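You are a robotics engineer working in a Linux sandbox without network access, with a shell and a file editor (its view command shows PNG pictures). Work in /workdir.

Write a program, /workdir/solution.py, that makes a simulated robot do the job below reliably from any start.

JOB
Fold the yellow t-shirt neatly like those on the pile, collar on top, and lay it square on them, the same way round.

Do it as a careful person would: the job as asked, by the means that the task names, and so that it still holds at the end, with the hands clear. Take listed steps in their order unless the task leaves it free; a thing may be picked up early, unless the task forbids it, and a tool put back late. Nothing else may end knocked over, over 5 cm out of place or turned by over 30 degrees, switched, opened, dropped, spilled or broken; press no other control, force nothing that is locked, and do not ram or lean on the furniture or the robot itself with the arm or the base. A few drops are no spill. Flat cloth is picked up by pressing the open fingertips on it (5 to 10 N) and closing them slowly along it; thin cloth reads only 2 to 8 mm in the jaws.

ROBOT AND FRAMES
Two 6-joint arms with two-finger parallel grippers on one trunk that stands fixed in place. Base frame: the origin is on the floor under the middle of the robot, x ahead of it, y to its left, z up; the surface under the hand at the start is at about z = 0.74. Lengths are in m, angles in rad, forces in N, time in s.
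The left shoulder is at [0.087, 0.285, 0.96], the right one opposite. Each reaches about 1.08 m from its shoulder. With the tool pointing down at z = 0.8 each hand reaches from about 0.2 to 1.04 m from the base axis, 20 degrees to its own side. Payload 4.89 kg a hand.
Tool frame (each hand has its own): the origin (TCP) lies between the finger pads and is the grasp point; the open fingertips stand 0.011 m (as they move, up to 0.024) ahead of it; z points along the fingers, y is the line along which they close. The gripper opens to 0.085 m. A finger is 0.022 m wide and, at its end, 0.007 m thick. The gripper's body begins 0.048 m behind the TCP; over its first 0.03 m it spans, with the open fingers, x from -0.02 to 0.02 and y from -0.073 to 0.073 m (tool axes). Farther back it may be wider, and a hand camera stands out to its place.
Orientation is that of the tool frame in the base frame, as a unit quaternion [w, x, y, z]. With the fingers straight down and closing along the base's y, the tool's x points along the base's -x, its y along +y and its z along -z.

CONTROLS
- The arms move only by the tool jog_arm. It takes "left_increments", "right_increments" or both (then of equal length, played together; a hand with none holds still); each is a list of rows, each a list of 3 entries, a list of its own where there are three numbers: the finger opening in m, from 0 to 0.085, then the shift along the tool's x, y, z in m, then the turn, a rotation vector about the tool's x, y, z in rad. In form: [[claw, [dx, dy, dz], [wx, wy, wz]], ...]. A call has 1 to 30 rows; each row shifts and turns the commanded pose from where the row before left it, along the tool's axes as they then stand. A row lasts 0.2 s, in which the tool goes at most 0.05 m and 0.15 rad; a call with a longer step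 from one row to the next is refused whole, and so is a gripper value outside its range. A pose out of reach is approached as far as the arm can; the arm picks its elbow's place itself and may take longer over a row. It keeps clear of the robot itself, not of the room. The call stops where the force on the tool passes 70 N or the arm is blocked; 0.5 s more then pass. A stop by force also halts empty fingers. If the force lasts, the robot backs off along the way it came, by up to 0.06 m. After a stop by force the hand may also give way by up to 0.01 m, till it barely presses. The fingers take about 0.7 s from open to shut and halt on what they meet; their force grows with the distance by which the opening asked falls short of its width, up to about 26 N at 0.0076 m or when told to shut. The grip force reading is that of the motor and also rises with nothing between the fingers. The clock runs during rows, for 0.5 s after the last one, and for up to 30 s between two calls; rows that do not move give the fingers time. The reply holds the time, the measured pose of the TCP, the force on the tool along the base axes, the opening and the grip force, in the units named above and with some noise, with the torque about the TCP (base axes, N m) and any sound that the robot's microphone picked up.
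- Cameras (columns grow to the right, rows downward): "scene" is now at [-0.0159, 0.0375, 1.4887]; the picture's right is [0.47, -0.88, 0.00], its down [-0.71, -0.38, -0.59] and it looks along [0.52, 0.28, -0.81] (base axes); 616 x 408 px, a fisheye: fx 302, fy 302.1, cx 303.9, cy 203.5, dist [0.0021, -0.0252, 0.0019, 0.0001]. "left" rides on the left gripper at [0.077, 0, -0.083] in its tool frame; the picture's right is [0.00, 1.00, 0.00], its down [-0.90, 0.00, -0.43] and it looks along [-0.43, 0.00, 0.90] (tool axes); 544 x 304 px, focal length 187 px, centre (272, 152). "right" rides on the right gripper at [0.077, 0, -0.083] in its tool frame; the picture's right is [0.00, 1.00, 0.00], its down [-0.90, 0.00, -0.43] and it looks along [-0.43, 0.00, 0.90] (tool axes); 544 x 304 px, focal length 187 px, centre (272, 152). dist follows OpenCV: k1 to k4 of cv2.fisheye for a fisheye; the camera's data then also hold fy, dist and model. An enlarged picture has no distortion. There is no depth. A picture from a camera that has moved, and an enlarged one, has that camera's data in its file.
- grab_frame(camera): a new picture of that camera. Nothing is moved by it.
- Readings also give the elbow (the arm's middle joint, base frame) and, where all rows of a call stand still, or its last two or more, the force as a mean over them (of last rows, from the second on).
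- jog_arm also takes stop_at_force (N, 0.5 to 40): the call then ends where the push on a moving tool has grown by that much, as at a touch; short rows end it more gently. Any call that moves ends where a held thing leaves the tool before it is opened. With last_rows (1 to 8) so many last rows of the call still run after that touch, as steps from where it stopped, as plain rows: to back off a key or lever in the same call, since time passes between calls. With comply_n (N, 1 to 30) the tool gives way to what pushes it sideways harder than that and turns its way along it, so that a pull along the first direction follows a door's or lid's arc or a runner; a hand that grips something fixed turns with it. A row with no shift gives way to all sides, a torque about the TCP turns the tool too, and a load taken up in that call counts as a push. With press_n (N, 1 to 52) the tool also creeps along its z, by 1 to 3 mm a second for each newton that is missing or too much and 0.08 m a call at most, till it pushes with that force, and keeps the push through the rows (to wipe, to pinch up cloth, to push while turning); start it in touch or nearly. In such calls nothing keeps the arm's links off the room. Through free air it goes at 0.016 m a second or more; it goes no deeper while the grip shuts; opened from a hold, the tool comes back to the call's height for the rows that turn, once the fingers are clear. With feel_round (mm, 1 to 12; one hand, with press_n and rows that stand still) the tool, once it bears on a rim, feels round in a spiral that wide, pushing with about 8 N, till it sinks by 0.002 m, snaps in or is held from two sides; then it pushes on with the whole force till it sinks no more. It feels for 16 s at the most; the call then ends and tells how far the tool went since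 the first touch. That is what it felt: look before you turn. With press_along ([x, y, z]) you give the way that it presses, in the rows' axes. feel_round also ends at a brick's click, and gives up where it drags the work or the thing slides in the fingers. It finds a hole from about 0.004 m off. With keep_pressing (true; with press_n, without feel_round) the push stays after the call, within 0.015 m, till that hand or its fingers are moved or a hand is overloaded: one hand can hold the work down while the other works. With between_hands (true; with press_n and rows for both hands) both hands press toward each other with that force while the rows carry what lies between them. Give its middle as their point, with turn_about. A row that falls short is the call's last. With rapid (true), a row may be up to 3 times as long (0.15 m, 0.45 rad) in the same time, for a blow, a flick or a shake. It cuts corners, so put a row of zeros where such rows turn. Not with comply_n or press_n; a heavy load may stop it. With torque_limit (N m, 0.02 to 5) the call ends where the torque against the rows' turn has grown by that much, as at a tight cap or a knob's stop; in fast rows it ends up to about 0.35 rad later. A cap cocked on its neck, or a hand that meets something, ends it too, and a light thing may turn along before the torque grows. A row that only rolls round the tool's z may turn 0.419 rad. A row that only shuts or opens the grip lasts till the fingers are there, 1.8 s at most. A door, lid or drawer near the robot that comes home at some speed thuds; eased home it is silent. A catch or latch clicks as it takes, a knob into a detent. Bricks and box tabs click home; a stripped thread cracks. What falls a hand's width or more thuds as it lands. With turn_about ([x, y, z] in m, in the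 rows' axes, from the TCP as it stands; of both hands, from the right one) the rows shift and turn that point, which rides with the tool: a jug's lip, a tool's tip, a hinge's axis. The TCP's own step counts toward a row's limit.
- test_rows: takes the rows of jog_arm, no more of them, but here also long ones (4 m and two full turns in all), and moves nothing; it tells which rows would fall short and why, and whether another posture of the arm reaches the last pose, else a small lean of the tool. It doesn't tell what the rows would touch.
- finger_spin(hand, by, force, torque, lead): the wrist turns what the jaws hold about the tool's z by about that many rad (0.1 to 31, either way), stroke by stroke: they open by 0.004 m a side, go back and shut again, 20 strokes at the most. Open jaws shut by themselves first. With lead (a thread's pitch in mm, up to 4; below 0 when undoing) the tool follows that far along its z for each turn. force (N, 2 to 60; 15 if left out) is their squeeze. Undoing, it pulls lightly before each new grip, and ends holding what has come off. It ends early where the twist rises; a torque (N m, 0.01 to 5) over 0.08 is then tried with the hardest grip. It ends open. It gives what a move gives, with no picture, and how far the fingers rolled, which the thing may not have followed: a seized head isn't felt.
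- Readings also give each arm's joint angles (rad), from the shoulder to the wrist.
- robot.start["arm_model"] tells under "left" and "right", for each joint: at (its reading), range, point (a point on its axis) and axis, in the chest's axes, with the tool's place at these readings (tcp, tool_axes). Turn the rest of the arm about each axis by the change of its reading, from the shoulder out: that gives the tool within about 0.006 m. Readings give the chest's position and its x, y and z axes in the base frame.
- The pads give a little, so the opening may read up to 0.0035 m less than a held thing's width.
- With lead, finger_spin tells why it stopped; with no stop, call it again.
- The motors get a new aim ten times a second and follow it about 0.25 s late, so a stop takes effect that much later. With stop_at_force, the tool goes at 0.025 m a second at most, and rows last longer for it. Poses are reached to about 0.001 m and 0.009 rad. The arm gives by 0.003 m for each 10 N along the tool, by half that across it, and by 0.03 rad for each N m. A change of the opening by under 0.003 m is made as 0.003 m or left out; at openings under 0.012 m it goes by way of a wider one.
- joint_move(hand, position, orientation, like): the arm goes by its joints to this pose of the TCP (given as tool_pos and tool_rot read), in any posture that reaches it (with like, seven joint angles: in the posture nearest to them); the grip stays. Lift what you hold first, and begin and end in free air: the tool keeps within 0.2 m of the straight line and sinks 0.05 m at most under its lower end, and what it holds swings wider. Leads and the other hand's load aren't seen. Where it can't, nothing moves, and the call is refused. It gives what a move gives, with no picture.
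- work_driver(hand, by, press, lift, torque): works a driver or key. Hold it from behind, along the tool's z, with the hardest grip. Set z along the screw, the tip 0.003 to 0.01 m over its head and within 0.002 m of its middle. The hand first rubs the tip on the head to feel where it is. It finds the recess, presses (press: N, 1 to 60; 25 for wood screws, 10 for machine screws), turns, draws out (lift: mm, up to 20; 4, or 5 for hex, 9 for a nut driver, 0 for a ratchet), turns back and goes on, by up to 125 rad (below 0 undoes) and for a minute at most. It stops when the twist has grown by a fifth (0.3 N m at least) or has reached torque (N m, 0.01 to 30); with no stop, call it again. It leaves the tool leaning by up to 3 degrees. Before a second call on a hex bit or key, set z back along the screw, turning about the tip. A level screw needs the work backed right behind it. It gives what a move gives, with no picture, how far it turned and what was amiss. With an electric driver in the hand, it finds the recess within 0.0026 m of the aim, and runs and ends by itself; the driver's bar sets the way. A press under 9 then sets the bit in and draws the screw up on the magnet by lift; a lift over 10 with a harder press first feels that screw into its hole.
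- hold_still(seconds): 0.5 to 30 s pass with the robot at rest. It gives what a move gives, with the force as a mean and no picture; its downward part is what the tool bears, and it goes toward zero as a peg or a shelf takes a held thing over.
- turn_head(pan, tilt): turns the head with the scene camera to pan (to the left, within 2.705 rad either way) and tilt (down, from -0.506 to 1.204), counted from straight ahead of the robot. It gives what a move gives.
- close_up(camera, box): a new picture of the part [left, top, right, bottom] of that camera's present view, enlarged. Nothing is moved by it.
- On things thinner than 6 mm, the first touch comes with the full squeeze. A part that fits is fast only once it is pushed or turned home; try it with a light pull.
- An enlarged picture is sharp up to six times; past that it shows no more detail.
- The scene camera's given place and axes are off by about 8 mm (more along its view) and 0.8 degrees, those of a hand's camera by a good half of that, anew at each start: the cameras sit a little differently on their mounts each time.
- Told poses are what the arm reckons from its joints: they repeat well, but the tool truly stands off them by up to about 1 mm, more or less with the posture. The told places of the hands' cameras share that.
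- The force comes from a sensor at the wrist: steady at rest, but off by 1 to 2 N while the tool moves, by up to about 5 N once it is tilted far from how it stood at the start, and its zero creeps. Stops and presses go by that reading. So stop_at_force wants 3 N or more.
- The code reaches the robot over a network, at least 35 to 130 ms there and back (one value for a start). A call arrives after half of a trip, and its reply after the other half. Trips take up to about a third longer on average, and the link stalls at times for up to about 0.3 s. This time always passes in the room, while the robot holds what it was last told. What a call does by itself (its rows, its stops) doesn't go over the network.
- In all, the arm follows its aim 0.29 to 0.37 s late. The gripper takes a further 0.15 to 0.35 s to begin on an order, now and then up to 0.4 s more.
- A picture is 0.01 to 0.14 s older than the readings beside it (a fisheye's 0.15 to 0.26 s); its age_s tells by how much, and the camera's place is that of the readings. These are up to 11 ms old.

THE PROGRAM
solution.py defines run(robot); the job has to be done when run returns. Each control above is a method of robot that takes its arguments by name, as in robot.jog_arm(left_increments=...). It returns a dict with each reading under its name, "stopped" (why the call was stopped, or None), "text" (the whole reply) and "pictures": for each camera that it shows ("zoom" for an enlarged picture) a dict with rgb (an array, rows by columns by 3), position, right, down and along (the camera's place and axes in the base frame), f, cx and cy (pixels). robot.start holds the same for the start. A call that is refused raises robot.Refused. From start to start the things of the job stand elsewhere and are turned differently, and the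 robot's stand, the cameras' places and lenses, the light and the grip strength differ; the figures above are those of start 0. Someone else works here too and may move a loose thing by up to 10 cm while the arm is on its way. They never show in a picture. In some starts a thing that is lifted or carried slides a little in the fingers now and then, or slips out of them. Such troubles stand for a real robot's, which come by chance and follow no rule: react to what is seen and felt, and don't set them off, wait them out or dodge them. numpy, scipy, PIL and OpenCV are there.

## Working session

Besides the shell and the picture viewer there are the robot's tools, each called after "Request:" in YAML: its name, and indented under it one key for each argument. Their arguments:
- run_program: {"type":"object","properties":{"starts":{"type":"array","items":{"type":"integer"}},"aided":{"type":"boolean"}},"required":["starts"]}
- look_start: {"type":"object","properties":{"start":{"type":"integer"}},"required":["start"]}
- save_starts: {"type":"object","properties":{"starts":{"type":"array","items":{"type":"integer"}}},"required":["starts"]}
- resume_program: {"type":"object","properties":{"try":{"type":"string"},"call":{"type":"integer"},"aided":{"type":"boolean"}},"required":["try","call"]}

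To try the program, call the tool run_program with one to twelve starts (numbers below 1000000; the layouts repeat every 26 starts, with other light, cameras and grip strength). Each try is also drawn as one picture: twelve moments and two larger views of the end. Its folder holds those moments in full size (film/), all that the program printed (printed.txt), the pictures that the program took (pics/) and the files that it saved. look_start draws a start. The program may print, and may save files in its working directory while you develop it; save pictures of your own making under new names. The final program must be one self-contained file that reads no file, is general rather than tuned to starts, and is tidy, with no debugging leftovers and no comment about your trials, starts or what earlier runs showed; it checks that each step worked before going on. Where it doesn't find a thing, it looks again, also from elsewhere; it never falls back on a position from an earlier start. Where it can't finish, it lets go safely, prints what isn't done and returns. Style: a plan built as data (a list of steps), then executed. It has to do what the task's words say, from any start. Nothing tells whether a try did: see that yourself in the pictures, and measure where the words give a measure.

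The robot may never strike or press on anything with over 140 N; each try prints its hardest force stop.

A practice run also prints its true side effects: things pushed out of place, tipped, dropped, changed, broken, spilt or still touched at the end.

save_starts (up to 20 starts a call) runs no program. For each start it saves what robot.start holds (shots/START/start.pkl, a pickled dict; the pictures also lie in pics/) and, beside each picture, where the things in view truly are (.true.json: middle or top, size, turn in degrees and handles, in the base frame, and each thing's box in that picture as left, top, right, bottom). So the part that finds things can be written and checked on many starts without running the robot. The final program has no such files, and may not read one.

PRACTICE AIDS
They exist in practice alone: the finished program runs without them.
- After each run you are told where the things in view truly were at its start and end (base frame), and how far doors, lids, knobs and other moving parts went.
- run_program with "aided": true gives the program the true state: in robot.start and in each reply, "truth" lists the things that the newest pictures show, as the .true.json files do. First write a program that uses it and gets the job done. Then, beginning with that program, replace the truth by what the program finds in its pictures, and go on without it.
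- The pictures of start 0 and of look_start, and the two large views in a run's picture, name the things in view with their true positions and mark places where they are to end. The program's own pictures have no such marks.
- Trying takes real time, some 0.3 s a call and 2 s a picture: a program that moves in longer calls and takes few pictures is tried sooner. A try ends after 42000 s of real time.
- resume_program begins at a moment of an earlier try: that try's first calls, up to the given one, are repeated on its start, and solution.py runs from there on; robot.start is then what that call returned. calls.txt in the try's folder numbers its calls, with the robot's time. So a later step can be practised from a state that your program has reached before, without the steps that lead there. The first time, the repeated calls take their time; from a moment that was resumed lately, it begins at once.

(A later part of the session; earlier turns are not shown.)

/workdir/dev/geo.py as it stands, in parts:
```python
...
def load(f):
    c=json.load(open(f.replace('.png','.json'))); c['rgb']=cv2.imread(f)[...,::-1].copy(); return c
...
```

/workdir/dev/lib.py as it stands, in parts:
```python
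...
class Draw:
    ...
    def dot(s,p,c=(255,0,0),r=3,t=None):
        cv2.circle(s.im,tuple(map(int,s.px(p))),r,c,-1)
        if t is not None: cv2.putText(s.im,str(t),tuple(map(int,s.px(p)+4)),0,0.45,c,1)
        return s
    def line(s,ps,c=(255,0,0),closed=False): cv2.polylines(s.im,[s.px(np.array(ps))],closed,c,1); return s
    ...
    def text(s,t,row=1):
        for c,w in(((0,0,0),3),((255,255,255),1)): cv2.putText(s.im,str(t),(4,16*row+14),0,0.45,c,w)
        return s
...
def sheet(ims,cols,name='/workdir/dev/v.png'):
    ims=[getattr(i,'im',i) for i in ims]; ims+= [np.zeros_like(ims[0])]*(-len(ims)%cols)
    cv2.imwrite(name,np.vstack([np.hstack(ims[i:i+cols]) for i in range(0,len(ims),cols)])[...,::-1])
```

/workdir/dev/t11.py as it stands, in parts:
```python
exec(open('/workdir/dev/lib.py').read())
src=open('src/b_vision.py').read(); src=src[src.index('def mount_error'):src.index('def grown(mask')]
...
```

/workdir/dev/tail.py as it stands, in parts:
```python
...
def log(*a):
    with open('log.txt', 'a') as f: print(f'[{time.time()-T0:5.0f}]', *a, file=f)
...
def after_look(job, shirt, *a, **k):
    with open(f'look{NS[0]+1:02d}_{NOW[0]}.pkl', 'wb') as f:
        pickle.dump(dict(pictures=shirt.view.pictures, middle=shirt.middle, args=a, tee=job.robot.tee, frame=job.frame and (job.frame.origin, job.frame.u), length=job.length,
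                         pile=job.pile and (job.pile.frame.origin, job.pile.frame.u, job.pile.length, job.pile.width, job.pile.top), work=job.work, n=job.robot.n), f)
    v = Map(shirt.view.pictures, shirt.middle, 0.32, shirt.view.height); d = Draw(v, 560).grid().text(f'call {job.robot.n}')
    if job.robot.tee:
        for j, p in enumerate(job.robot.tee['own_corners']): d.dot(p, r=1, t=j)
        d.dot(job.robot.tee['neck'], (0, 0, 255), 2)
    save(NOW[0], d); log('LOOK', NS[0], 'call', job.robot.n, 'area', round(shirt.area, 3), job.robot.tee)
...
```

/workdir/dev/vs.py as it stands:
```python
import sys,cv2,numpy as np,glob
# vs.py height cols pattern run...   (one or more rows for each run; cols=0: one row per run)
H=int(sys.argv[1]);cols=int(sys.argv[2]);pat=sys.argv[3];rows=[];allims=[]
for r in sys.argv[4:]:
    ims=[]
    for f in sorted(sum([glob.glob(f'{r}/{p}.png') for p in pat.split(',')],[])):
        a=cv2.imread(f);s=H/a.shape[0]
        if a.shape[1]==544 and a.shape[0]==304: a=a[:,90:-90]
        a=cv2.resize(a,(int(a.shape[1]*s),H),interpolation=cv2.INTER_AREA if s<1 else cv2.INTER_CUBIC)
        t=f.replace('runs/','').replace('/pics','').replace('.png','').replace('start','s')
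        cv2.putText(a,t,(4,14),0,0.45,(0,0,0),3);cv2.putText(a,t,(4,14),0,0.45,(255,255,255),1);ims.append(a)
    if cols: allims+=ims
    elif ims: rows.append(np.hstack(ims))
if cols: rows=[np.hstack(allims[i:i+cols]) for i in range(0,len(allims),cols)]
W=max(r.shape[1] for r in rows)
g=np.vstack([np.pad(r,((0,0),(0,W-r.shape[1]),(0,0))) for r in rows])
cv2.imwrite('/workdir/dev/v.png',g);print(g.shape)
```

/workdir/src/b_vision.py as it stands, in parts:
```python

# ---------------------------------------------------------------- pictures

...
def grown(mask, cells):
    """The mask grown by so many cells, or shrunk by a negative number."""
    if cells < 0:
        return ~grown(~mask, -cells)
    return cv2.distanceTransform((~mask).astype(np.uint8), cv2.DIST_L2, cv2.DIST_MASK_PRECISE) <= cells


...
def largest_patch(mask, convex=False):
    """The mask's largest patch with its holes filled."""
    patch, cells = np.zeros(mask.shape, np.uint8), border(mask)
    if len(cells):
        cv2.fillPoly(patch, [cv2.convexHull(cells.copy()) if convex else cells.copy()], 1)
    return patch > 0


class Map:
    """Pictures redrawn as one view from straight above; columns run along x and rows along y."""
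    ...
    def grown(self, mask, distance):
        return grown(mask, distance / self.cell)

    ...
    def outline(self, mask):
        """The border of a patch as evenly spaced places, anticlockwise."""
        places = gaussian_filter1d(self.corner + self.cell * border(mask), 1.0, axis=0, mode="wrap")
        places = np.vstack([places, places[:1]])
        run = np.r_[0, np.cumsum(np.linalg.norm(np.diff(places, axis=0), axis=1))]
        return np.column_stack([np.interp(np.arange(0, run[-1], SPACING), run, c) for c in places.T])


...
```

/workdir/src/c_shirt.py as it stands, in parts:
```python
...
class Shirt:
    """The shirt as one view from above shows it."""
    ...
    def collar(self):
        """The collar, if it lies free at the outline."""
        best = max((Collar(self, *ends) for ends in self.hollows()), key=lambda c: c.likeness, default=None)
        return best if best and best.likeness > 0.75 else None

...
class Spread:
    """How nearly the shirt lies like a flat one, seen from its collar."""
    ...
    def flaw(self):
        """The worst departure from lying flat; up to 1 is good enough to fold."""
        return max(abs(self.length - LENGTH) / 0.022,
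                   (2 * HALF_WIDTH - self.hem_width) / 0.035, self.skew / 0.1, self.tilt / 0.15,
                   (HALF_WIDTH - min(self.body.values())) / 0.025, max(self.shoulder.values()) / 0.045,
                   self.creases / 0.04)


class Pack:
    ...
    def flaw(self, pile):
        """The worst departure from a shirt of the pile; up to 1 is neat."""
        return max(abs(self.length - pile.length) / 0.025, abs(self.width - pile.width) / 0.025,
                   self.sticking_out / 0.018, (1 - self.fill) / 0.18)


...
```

Request:
run_program:
  starts: [0,2,3,7,8,10,12,14,15,19,21,24]
  aided: true

```text
start 0: the program ran to its end; ended at 502 s after 186 calls; force stops 0; side effects: none; picture: runs/020_start0/film.png
truly, at the start (base frame, m): yellow t-shirt middle [0.766, 0.18, 0.774], its own corners (two of the hem, then the upper outer ends) [[0.749, 0.148, 0.741], [0.75, 0.207, 0.741], [0.722, 0.27, 0.741], [0.817, 0.136, 0.741]], the middle of its top edge [0.763, 0.211, 0.803], 18% lying open
truly, at the end (base frame, m): yellow t-shirt middle [0.684, -0.518, 0.799], its own corners (two of the hem, then the upper outer ends) [[0.818, -0.48, 0.789], [0.756, -0.51, 0.787], [0.668, -0.623, 0.783], [0.699, -0.532, 0.802]], the middle of its top edge [0.792, -0.516, 0.783], 23% lying open
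While spreading the shirt: the fingers closed on nothing.
Could not spread the shirt flat and face down: the shirt would not lie flat.
Offset (np.float64(0.012095951582267396), np.float64(-0.004059065938376469)) 0.05832202235745689 0.23228666014079996 0.16620132814803273 1.3199512538312
Done: the folded shirt lies on the pile.

start 2: the program ran to its end; ended at 1676 s after 571 calls; force stops 0; side effects: none; picture: runs/020_start2/film.png
truly, at the start (base frame, m): yellow t-shirt middle [0.696, -0.197, 0.774], its own corners (two of the hem, then the upper outer ends) [[0.702, -0.233, 0.741], [0.667, -0.185, 0.741], [0.606, -0.153, 0.741], [0.763, -0.201, 0.741]], the middle of its top edge [0.675, -0.175, 0.803], 17% lying open
truly, at the end (base frame, m): yellow t-shirt middle [0.619, -0.057, 0.755], its own corners (two of the hem, then the upper outer ends) [[0.598, -0.297, 0.742], [0.589, -0.2, 0.747], [0.66, 0.06, 0.741], [0.624, -0.091, 0.741]], the middle of its top edge [0.628, 0.108, 0.75], 36% lying open
Could not spread the shirt flat and face down: the shirt would not lie flat.
Could not spread the shirt flat and face down: the shirt would not lie flat.
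Could not spread the shirt flat and face down: the shirt would not lie flat.
While spreading the shirt: the fingers closed on nothing.
While spreading the shirt: the fingers closed on nothing.
Could not spread the shirt flat and face down: the shirt would not lie flat.
While spreading the shirt: the fingers closed on nothing.
Could not spread the shirt flat and face down: the shirt would not lie flat.
Not done: spread the shirt flat and face down; check that it lies flat; fold the left side in; check the left fold; fold the right side in; check the right fold; check the strip; fold the hem up to the collar; look at the pile again; check the folded shirt; turn it over onto the pile; check that it lies square on the pile; take the hands clear.

start 3: the program ran to its end; ended at 1617 s after 582 calls; force stops 0; side effects: none; picture: runs/020_start3/film.png
truly, at the start (base frame, m): yellow t-shirt middle [0.593, 0.069, 0.774], its own corners (two of the hem, then the upper outer ends) [[0.576, 0.036, 0.741], [0.576, 0.096, 0.741], [0.546, 0.158, 0.741], [0.644, 0.026, 0.741]], the middle of its top edge [0.589, 0.1, 0.803], 17% lying open
truly, at the end (base frame, m): yellow t-shirt middle [0.506, -0.038, 0.756], its own corners (two of the hem, then the upper outer ends) [[0.582, 0.043, 0.742], [0.525, 0.2, 0.749], [0.524, -0.032, 0.741], [0.498, -0.248, 0.749]], the middle of its top edge [0.532, -0.166, 0.749], 44% lying open
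While spreading the shirt: the fingers closed on nothing.
Could not spread the shirt flat and face down: the shirt would not lie flat.
Could not spread the shirt flat and face down: the shirt would not lie flat.
While spreading the shirt: the fingers closed on nothing.
Could not spread the shirt flat and face down: the shirt would not lie flat.
While spreading the shirt: the fingers closed on nothing.
While spreading the shirt: the fingers closed on nothing.
While spreading the shirt: the move was stopped: stopped in row 14 (left hand): the held thing left the tool; the commanded pose is now the measured one.
Could not spread the shirt flat and face down: the shirt would not lie flat.
Could not spread the shirt flat and face down: the shirt would not lie flat.
Not done: spread the shirt flat and face down; check that it lies flat; fold the left side in; check the left fold; fold the right side in; check the right fold; check the strip; fold the hem up to the collar; look at the pile again; check the folded shirt; turn it over onto the pile; check that it lies square on the pile; take the hands clear.

start 7: the program ran to its end; ended at 1657 s after 582 calls; force stops 0; side effects: none; picture: runs/020_start7/film.png
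truly, at the start (base frame, m): yellow t-shirt middle [0.717, 0.376, 0.774], its own corners (two of the hem, then the upper outer ends) [[0.691, 0.35, 0.741], [0.709, 0.406, 0.741], [0.699, 0.474, 0.741], [0.753, 0.319, 0.741]], the middle of its top edge [0.722, 0.406, 0.803], 18% lying open; folded red t-shirt middle [0.695, -0.315, 0.771], turned -89.0 degrees; folded teal t-shirt middle [0.705, -0.311, 0.75], turned -91.0 degrees
truly, at the end (base frame, m): yellow t-shirt middle [0.664, 0.061, 0.756], its own corners (two of the hem, then the upper outer ends) [[0.676, 0.31, 0.756], [0.649, 0.081, 0.764], [0.695, -0.051, 0.743], [0.614, -0.015, 0.76]], the middle of its top edge [0.663, -0.076, 0.742], 39% lying open; folded red t-shirt middle [0.695, -0.315, 0.771], turned -89.0 degrees; folded teal t-shirt middle [0.705, -0.311, 0.75], turned -91.0 degrees
Could not spread the shirt flat and face down: the shirt would not lie flat.
While spreading the shirt: the left hand fell short.
Could not spread the shirt flat and face down: the shirt would not lie flat.
While spreading the shirt: the fingers closed on nothing.
Could not spread the shirt flat and face down: the shirt would not lie flat.
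While spreading the shirt: the move was stopped: stopped in row 12 (right hand): the held thing left the tool; the commanded pose is now the measured one.
Could not spread the shirt flat and face down: the shirt would not lie flat.
Could not spread the shirt flat and face down: the shirt would not lie flat.
Not done: spread the shirt flat and face down; check that it lies flat; fold the left side in; check the left fold; fold the right side in; check the right fold; check the strip; fold the hem up to the collar; look at the pile again; check the folded shirt; turn it over onto the pile; check that it lies square on the pile; take the hands clear.

start 8: the program ran to its end; ended at 687 s after 252 calls; force stops 0; side effects: none; picture: runs/020_start8/film.png
truly, at the start (base frame, m): yellow t-shirt middle [0.665, -0.011, 0.774], its own corners (two of the hem, then the upper outer ends) [[0.657, -0.046, 0.741], [0.643, 0.011, 0.741], [0.599, 0.064, 0.741], [0.726, -0.04, 0.741]], the middle of its top edge [0.654, 0.018, 0.803], 17% lying open
truly, at the end (base frame, m): yellow t-shirt middle [1.123, -0.544, 0.79], its own corners (two of the hem, then the upper outer ends) [[1.148, -0.453, 0.786], [1.182, -0.49, 0.788], [1.146, -0.517, 0.785], [1.122, -0.43, 0.794]], the middle of its top edge [1.217, -0.508, 0.801], 24% lying open
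While spreading the shirt: the fingers closed on nothing.
Could not spread the shirt flat and face down: the shirt would not lie flat.
Offset (np.float64(-0.02594023969024453), np.float64(0.001565983393329521)) -0.09545438482683538 0.2027881264107483 0.1905698969304349 1.187836969812753
Done: the folded shirt lies on the pile.

start 10: the program ran to its end; ended at 1624 s after 554 calls; force stops 0; side effects: none; picture: runs/020_start10/film.png
truly, at the start (base frame, m): yellow t-shirt middle [0.705, -0.101, 0.774], its own corners (two of the hem, then the upper outer ends) [[0.711, -0.137, 0.741], [0.675, -0.089, 0.741], [0.615, -0.058, 0.741], [0.772, -0.104, 0.741]], the middle of its top edge [0.684, -0.079, 0.803], 17% lying open
truly, at the end (base frame, m): yellow t-shirt middle [1.123, -0.605, 0.785], its own corners (two of the hem, then the upper outer ends) [[1.171, -0.495, 0.785], [1.172, -0.547, 0.793], [1.119, -0.597, 0.805], [1.123, -0.477, 0.791]], the middle of its top edge [1.187, -0.551, 0.803], 22% lying open
While spreading the shirt: the fingers closed on nothing.
Could not spread the shirt flat and face down: the shirt would not lie flat.
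Could not spread the shirt flat and face down: the shirt would not lie flat.
Could not spread the shirt flat and face down: the shirt would not lie flat.
Could not spread the shirt flat and face down: the shirt would not lie flat.
Offset (np.float64(-0.004424664135144617), np.float64(0.007397298543785899)) 0.0742604419815353 0.1957766264324879 0.18040531546546157 0.9729796662112267
Done: the folded shirt lies on the pile.

start 12: the program ran to its end; ended at 300 s after 122 calls; force stops 0; side effects: none; picture: runs/020_start12/film.png
truly, at the start (base frame, m): yellow t-shirt middle [0.701, -0.233, 0.774], its own corners (two of the hem, then the upper outer ends) [[0.683, -0.265, 0.741], [0.684, -0.206, 0.741], [0.656, -0.143, 0.741], [0.751, -0.277, 0.741]], the middle of its top edge [0.697, -0.202, 0.803], 18% lying open
truly, at the end (base frame, m): yellow t-shirt middle [0.679, -0.926, 0.801], its own corners (two of the hem, then the upper outer ends) [[0.788, -0.871, 0.784], [0.782, -0.938, 0.795], [0.698, -0.898, 0.812], [0.658, -0.91, 0.799]], the middle of its top edge [0.788, -0.939, 0.8], 23% lying open
While spreading the shirt: the fingers closed on nothing.
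Offset (np.float64(0.0036973645067413887), np.float64(-0.013733621052333982)) -0.07021786658279254 0.2138728019223306 0.1595079419139677 0.6989599580619588
Done: the folded shirt lies on the pile.

start 14: the program ran to its end; ended at 215 s after 84 calls; force stops 0; side effects: none; picture: runs/020_start14/film.png
truly, at the start (base frame, m): yellow t-shirt middle [0.729, 0.1, 0.774], its own corners (two of the hem, then the upper outer ends) [[0.758, 0.123, 0.741], [0.734, 0.068, 0.741], [0.737, 0.0, 0.741], [0.7, 0.159, 0.741]], the middle of its top edge [0.721, 0.07, 0.803], 17% lying open
truly, at the end (base frame, m): yellow t-shirt middle [0.821, 0.715, 0.803], its own corners (two of the hem, then the upper outer ends) [[0.746, 0.706, 0.786], [0.732, 0.727, 0.786], [0.811, 0.681, 0.826], [0.86, 0.676, 0.808]], the middle of its top edge [0.72, 0.719, 0.784], 22% lying open
Offset (np.float64(0.0019478592610638762), np.float64(-0.006740286575389907)) -0.0071078304455562125 0.21476708453427398 0.15715235042604875 0.809681587206097
Done: the folded shirt lies on the pile.

start 15: the program ran to its end; ended at 1621 s after 571 calls; force stops 0; side effects: none; picture: runs/020_start15/film.png
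truly, at the start (base frame, m): yellow t-shirt middle [0.46, 0.12, 0.774], its own corners (two of the hem, then the upper outer ends) [[0.451, 0.084, 0.741], [0.438, 0.142, 0.741], [0.396, 0.197, 0.741], [0.52, 0.089, 0.741]], the middle of its top edge [0.45, 0.149, 0.803], 17% lying open
truly, at the end (base frame, m): yellow t-shirt middle [0.633, 0.006, 0.746], its own corners (two of the hem, then the upper outer ends) [[0.451, -0.168, 0.742], [0.418, 0.137, 0.743], [0.645, 0.188, 0.774], [0.678, -0.209, 0.759]], the middle of its top edge [0.783, 0.007, 0.742], 77% lying open
Could not spread the shirt flat and face down: the shirt would not lie flat.
Could not spread the shirt flat and face down: the shirt would not lie flat.
Could not spread the shirt flat and face down: the shirt would not lie flat.
While spreading the shirt: the fingers closed on nothing.
While spreading the shirt: the move was stopped: stopped in row 27 (left hand): the held thing left the tool; the commanded pose is now the measured one.
Could not spread the shirt flat and face down: the shirt would not lie flat.
Could not spread the shirt flat and face down: the shirt would not lie flat.
Not done: spread the shirt flat and face down; check that it lies flat; fold the left side in; check the left fold; fold the right side in; check the right fold; check the strip; fold the hem up to the collar; look at the pile again; check the folded shirt; turn it over onto the pile; check that it lies square on the pile; take the hands clear.

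start 19: the program ran to its end; ended at 1174 s after 429 calls; force stops 0; side effects: none; picture: runs/020_start19/film.png
truly, at the start (base frame, m): yellow t-shirt middle [0.676, -0.003, 0.774], its own corners (two of the hem, then the upper outer ends) [[0.677, -0.04, 0.741], [0.648, 0.012, 0.741], [0.593, 0.052, 0.741], [0.742, -0.016, 0.741]], the middle of its top edge [0.658, 0.022, 0.803], 17% lying open
truly, at the end (base frame, m): yellow t-shirt middle [1.119, -0.467, 0.788], its own corners (two of the hem, then the upper outer ends) [[1.15, -0.346, 0.792], [1.18, -0.405, 0.791], [1.089, -0.444, 0.803], [1.117, -0.439, 0.789]], the middle of its top edge [1.203, -0.409, 0.787], 23% lying open
While spreading the shirt: the fingers closed on nothing.
Could not spread the shirt flat and face down: the shirt would not lie flat.
Could not spread the shirt flat and face down: the shirt would not lie flat.
While spreading the shirt: the fingers closed on nothing.
Could not spread the shirt flat and face down: the shirt would not lie flat.
Offset (np.float64(-0.010129112600772434), np.float64(0.001085331204961349)) -0.08742594772620554 0.2342578595673272 0.17248708040660776 0.9104742311134612
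Done: the folded shirt lies on the pile.

start 21: the program ran to its end; ended at 1630 s after 566 calls; force stops 0; side effects: none; picture: runs/020_start21/film.png
truly, at the start (base frame, m): yellow t-shirt middle [0.649, 0.107, 0.774], its own corners (two of the hem, then the upper outer ends) [[0.666, 0.139, 0.741], [0.665, 0.08, 0.741], [0.693, 0.017, 0.741], [0.598, 0.151, 0.741]], the middle of its top edge [0.652, 0.076, 0.803], 18% lying open
truly, at the end (base frame, m): yellow t-shirt middle [0.707, 0.715, 0.802], its own corners (two of the hem, then the upper outer ends) [[0.615, 0.635, 0.783], [0.627, 0.719, 0.789], [0.685, 0.688, 0.814], [0.697, 0.681, 0.821]], the middle of its top edge [0.621, 0.739, 0.788], 25% lying open
Could not spread the shirt flat and face down: the shirt would not lie flat.
Could not spread the shirt flat and face down: the shirt would not lie flat.
Could not spread the shirt flat and face down: the shirt would not lie flat.
While spreading the shirt: the move was stopped: stopped in row 28 (right hand): the held thing left the tool; the commanded pose is now the measured one.
While spreading the shirt: the move was stopped: stopped in row 16 (left hand): the held thing left the tool; the commanded pose is now the measured one.
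Could not spread the shirt flat and face down: the shirt would not lie flat.
Offset (np.float64(-0.0030045691652058424), np.float64(-0.0008593304963501251)) -0.022142588892870338 0.22244543380600518 0.1765573551277544 0.8257003365526132
Done: the folded shirt lies on the pile.

start 24: the program ran to its end; ended at 1496 s after 542 calls; force stops 0; side effects: none; picture: runs/020_start24/film.png
truly, at the start (base frame, m): yellow t-shirt middle [0.463, -0.004, 0.774], its own corners (two of the hem, then the upper outer ends) [[0.44, -0.033, 0.741], [0.452, 0.026, 0.741], [0.435, 0.092, 0.741], [0.504, -0.056, 0.741]], the middle of its top edge [0.465, 0.027, 0.803], 17% lying open
truly, at the end (base frame, m): yellow t-shirt middle [0.384, -0.622, 0.8], its own corners (two of the hem, then the upper outer ends) [[0.497, -0.617, 0.788], [0.474, -0.634, 0.788], [0.403, -0.565, 0.817], [0.391, -0.678, 0.798]], the middle of its top edge [0.487, -0.638, 0.79], 22% lying open; folded red t-shirt middle [0.395, -0.615, 0.771], turned -89.0 degrees; folded teal t-shirt middle [0.405, -0.611, 0.75], turned -91.0 degrees
Could not spread the shirt flat and face down: the shirt would not lie flat.
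Could not spread the shirt flat and face down: the shirt would not lie flat.
While spreading the shirt: the fingers closed on nothing.
Could not spread the shirt flat and face down: the shirt would not lie flat.
While spreading the shirt: the fingers closed on nothing.
Could not spread the shirt flat and face down: the shirt would not lie flat.
Could not turn it over onto the pile: the right hand fell short.
Not done: turn it over onto the pile; check that it lies square on the pile; take the hands clear.
```

```bash
cd /workdir; for s in 0 2 3 7 8 10 12 14 15 19 21 24; do echo -n "$s: "; tail -1 runs/020_start$s/log.txt | cut -c1-60; done; python3 dev/vs.py 270 7 'v*' runs/020_start0; grep -E 'SPREAD|COLLAR|PRINT' runs/020_start0/log.txt | sed -E 's/array//g; s/np.float(32|64)//g' | cut -c1-330 | head -50
```

```text
0: [ 7511] PRINT Done: the folded shirt lies on the pile.
2: [21815] PRINT Not done: spread the shirt flat and face down;
3: [20689] PRINT Not done: spread the shirt flat and face down;
7: [21155] PRINT Not done: spread the shirt flat and face down;
8: [10739] PRINT Done: the folded shirt lies on the pile.
10: [20827] PRINT Done: the folded shirt lies on the pile.
12: [ 4343] PRINT Done: the folded shirt lies on the pile.
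14: [ 3425] PRINT Done: the folded shirt lies on the pile.
15: [20626] PRINT Not done: spread the shirt flat and face down;
19: [16601] PRINT Done: the folded shirt lies on the pile.
21: [21121] PRINT Done: the folded shirt lies on the pile.
24: [19531] PRINT Not done: turn it over onto the pile; check th
(1080, 1890, 3)
[   56] COLLAR None
    wrap_method(Shirt, 'collar', lambda s, r: log('COLLAR', r and show(r)))
    wrap_method(Spread, '__init__', lambda s, r, *a: log('SPREAD', show(s), 'flaw', round(s.flaw(), 2)))
[  990] PRINT While spreading the shirt: the fingers closed on nothing.
    wrap_method(Shirt, 'collar', lambda s, r: log('COLLAR', r and show(r)))
    wrap_method(Spread, '__init__', lambda s, r, *a: log('SPREAD', show(s), 'flaw', round(s.flaw(), 2)))
    wrap_method(Shirt, 'collar', lambda s, r: log('COLLAR', r and show(r)))
    wrap_method(Spread, '__init__', lambda s, r, *a: log('SPREAD', show(s), 'flaw', round(s.flaw(), 2)))
[ 1983] COLLAR None
[ 2372] COLLAR None
[ 2824] COLLAR None
    wrap_method(Shirt, 'collar', lambda s, r: log('COLLAR', r and show(r)))
    wrap_method(Spread, '__init__', lambda s, r, *a: log('SPREAD', show(s), 'flaw', round(s.flaw(), 2)))
[ 3402] COLLAR None
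[ 3742] COLLAR None
[ 4021] COLLAR None
[ 4204] COLLAR None
[ 4467] COLLAR None
    wrap_method(Shirt, 'collar', lambda s, r: log('COLLAR', r and show(r)))
    wrap_method(Spread, '__init__', lambda s, r, *a: log('SPREAD', show(s), 'flaw', round(s.flaw(), 2)))
[ 5018] PRINT Could not spread the shirt flat and face down: the shirt would not lie flat.
    wrap_method(Shirt, 'collar', lambda s, r: log('COLLAR', r and show(r)))
    wrap_method(Spread, '__init__', lambda s, r, *a: log('SPREAD', show(s), 'flaw', round(s.flaw(), 2)))
    wrap_method(Shirt, 'collar', lambda s, r: log('COLLAR', r and show(r)))
    wrap_method(Spread, '__init__', lambda s, r, *a: log('SPREAD', show(s), 'flaw', round(s.flaw(), 2)))
    wrap_method(Shirt, 'collar', lambda s, r: log('COLLAR', r and show(r)))
    wrap_method(Spread, '__init__', lambda s, r, *a: log('SPREAD', show(s), 'flaw', round(s.flaw(), 2)))
    wrap_method(Shirt, 'collar', lambda s, r: log('COLLAR', r and show(r)))
    wrap_method(Spread, '__init__', lambda s, r, *a: log('SPREAD', show(s), 'flaw', round(s.flaw(), 2)))
[ 7501] PRINT Offset ((0.012095951582267396), (-0.004059065938376469)) 0.05832202235745689 0.23228666014079996 0.16620132814803273 1.3199512538312
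[ 7511] PRINT Done: the folded shirt lies on the pile.
```

View /workdir/dev/v.png

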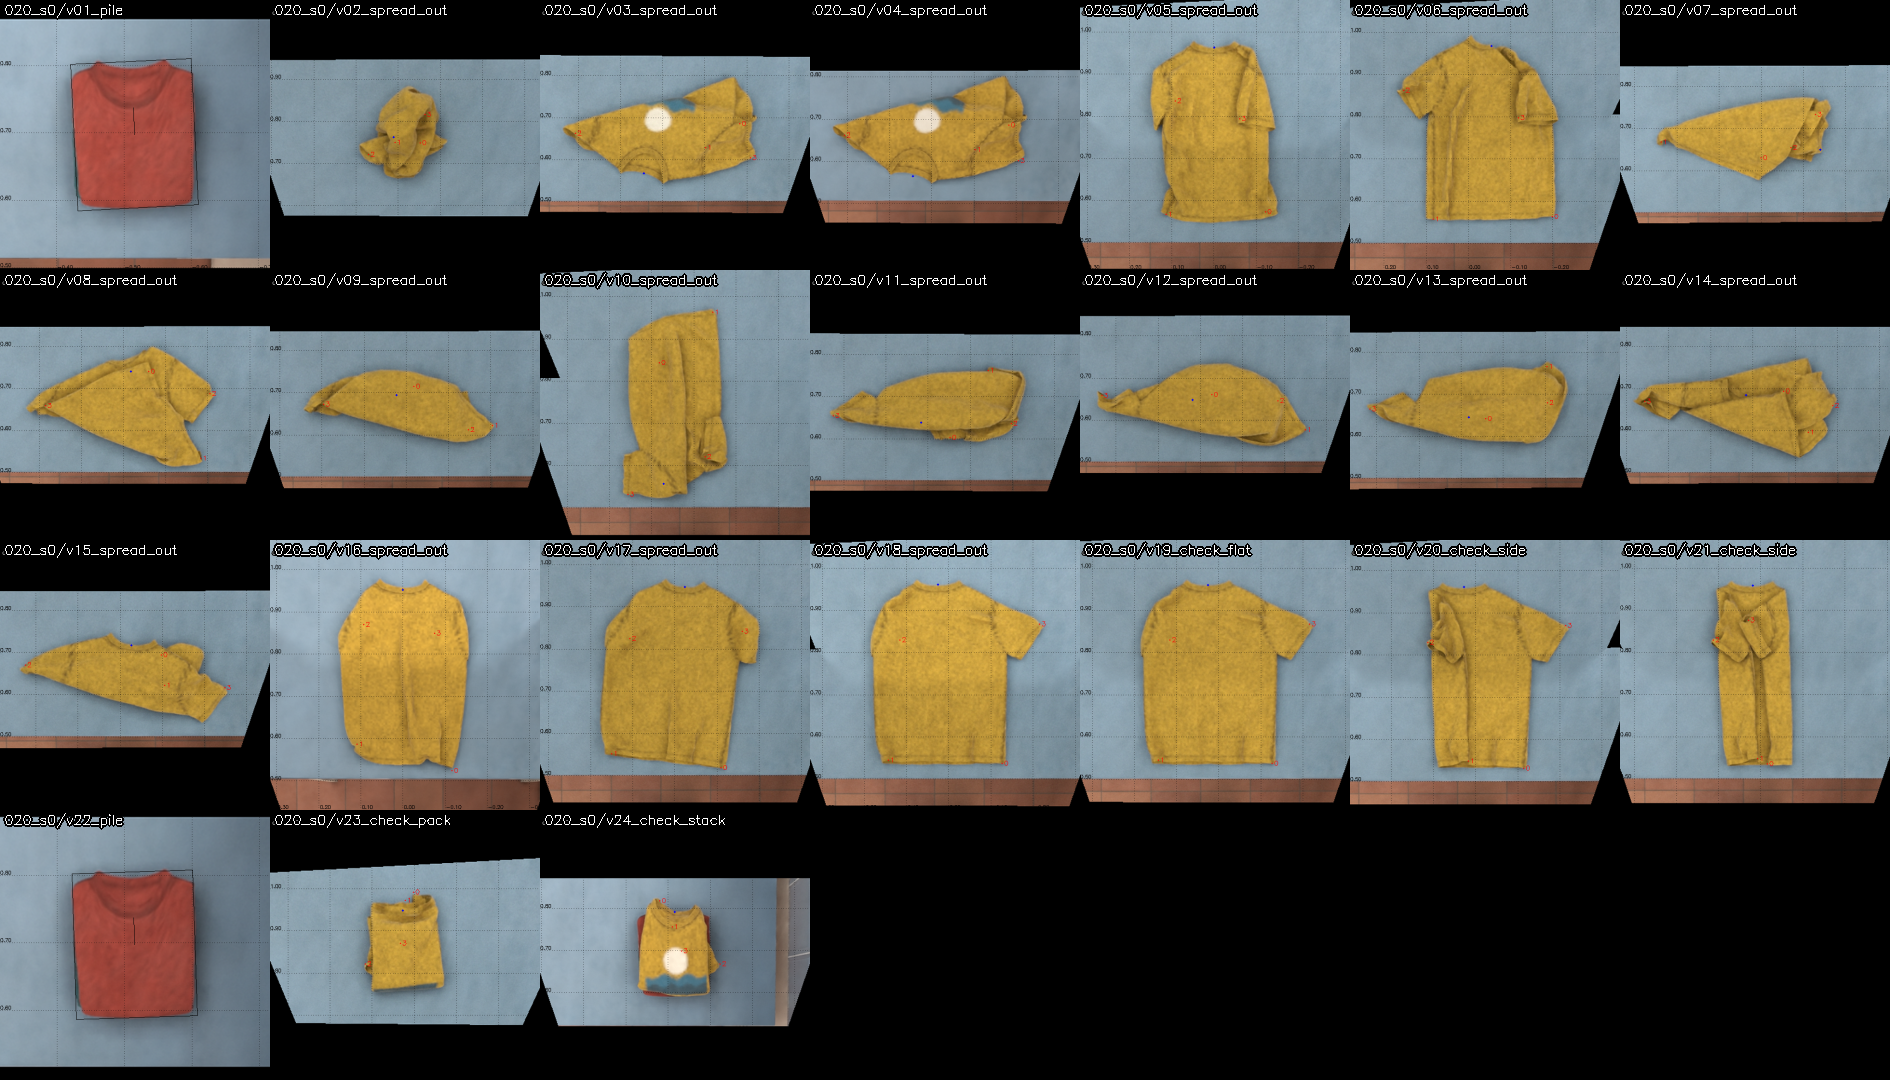

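```bash
cd /workdir && grep -A12 Traceback runs/020_start0/log.txt | head -16 | cut -c1-200; grep -E 'PERFORM|LOOK' runs/020_start0/log.txt | head -8 | cut -c1-260; cat > dev/mine.py <<'EOF'
"""annotated thumbnails of every look of a run: mine.py run [first last] ; cached in dev/cache"""
exec(open('/workdir/dev/lib.py').read())
import pickle,re
from numpy import array
def looks(run):
    out={}; cur=None
    for l in open(run+'/log.txt'):
        m=re.match(r'\[ *\d+\] LOOK (\d+)',l)
        if m: cur=int(m.group(1)); out[cur]={'file':glob.glob(f'{run}/look{cur:02d}_*.pkl')[0],'act':None,'note':''}
        elif cur and 'PERFORM' in l and out[cur]['act'] is None: out[cur]['act']=eval(re.sub(r'\s+',' ',l.split('PERFORM')[1]))
        elif cur and 'PRINT' in l: out[cur]['note']+=l.split(':')[-1].strip()[:28]
    return out
def shirt_of(D,half=0.4):
    v=Map(D['pictures'],D['middle'],half,D['args'][1]); cloth=v.yellow
    if True:
        top=largest_patch(v.grown(v.grown(v.blue,0.2),-0.2)); cloth=cloth&v.grown(top|~v.seen,0.02)
    return Shirt(v,largest_patch(cloth))
if __name__=='__main__':
    run=sys.argv[1]; a,b=(int(x) for x in sys.argv[2:4]) if len(sys.argv)>3 else (0,999); ims=[]
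    for k,L in looks(run).items():
        if not a<=k<=b: continue
        D=pickle.load(open(L['file'],'rb')); s=shirt_of(D); C=s.collar()
        d=Draw(Map(D['pictures'],D['middle'],0.28),236); t=D['tee']
        if t: d.dot(t['neck'],(0,0,255),2); [d.dot(p,(0,128,0) if j<2 else (255,0,255),2) for j,p in enumerate(t['own_corners'])]
        d.text(f"{k} {t and t['lies_open']}",0)
        if C:
            S=Spread(s,C); d.line([s.outline[C.ends[1]],s.outline[C.ends[-1]]],(255,0,0)); d.text(f"{'up' if C.face_up else 'dn'} {'free %.1f'%S.flaw() if S.hanging_free else ''}",1)
        for h,p in (L['act'] or {}).items(): d.dot(p[:2],(255,0,0),3)
        if L['note']: d.text(L['note'],13)
        ims.append(d)
    sheet(ims,8)
EOF
time python3 dev/mine.py runs/020_start3 2 41
```

```text
[  642] Traceback (most recent call last):
    return bound(*args, **kwds)
numpy._core._exceptions._UFuncOutputCastingError: Cannot cast ufunc 'multiply' output from dtype('float64') to dtype('bool') with casting rule 'same_kind'

During handling of the above exception, another exception occurred:

Traceback (most recent call last):
  File "solution.py", line 1159, in g
    try: after(self, r, *a, **k)
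         ~~~~~^^^^^^^^^^^^^^^^^^
  File "solution.py", line 1183, in <lambda>
    wrap_method(Shirt, 'collar', lambda s, r: log('COLLAR', r and show(r)))
                                                                  ~~~~^^^
  File "solution.py", line 1178, in show
    return {k: (np.round(v, 3).item() if np.isscalar(v) else {s: round(float(q), 3) for s, q in v.items()} if isinstance(v, dict) else (v.origin, v.u) if isinstance(v, Frame) else '') for k, v in vars
[   56] LOOK 2 call 12 area 0.027 {'name': 'yellow t-shirt', 'centre': [0.766, 0.18, 0.774], 'corners': [[0.664, 0.196, 0.743], [0.754, 0.087, 0.759], [0.86, 0.169, 0.793], [0.735, 0.287, 0.759]], 'top_z': 0.855, 'own_corners': [[0.749, 0.148, 0.741], [0.75, 0
[   56] PERFORM {'left': array([0.735, 0.279, 0.76 , 1.394, 0.   , 0.   , 0.04 ])}
[  642] LOOK 3 call 19 area 0.066 {'name': 'yellow t-shirt', 'centre': [0.668, -0.031, 0.753], 'corners': [[0.567, 0.098, 0.746], [0.612, -0.218, 0.745], [0.792, -0.17, 0.751], [0.665, 0.224, 0.754]], 'top_z': 0.781, 'own_corners': [[0.686, -0.183, 0.745], [0.
[  642] PERFORM {'right': array([ 0.557, -0.007,  0.76 ,  1.533,  0.047,  0.194,  0.03 ]), 'left': array([ 0.582,  0.098,  0.76 , -2.008, -0.047, -0.194,  0.03 ])}
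[ 1137] LOOK 4 call 30 area 0.067 {'name': 'yellow t-shirt', 'centre': [0.666, -0.03, 0.752], 'corners': [[0.563, 0.1, 0.742], [0.61, -0.216, 0.745], [0.792, -0.17, 0.751], [0.663, 0.223, 0.755]], 'top_z': 0.78, 'own_corners': [[0.686, -0.183, 0.745], [0.627, 
[ 1137] PERFORM {'right': array([ 0.566, -0.022,  0.76 ,  1.57 ,  0.04 ,  0.196,  0.03 ]), 'left': array([ 0.594,  0.108,  0.76 , -1.971, -0.04 , -0.196,  0.03 ])}
[ 1611] LOOK 5 call 39 area 0.105 {'name': 'yellow t-shirt', 'centre': [0.771, -0.01, 0.748], 'corners': [[0.572, 0.123, 0.752], [0.569, -0.15, 0.751], [0.952, -0.088, 0.757], [0.912, 0.135, 0.743]], 'top_z': 0.775, 'own_corners': [[0.573, -0.122, 0.742], [0.5
[ 1611] PERFORM {'left': array([ 0.919,  0.107,  0.76 , -0.984,  0.038, -0.014,  0.03 ]), 'right': array([ 0.922, -0.092,  0.76 ,  0.323,  0.037,  0.014,  0.03 ])}
real	0m2.782s
user	0m3.064s
sys	0m0.332s
```

View /workdir/dev/v.png

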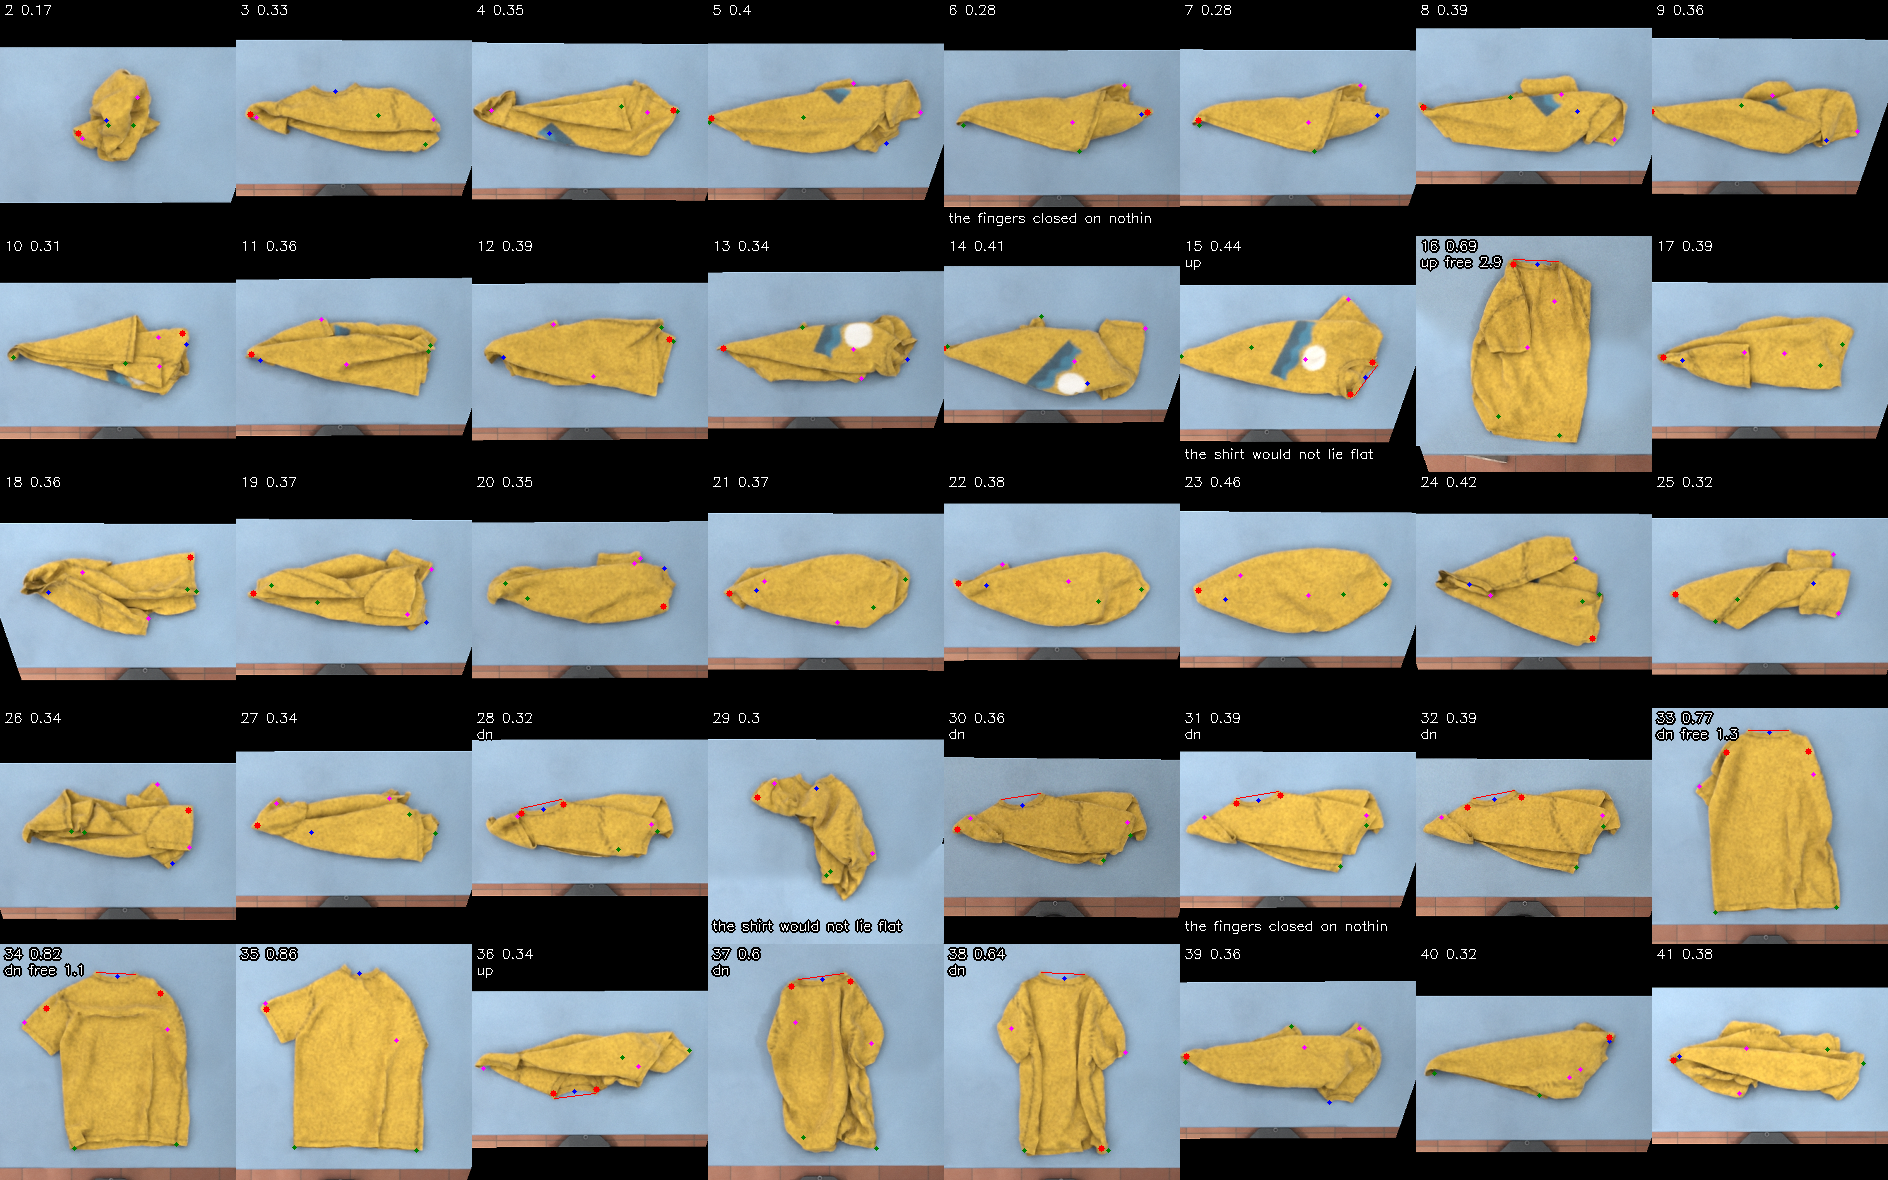

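```bash
cd /workdir && python3 dev/mine.py runs/020_start15 2 41; cp dev/v.png dev/v1.png; python3 dev/mine.py runs/020_start7 2 41
```

```text
(no output)
```

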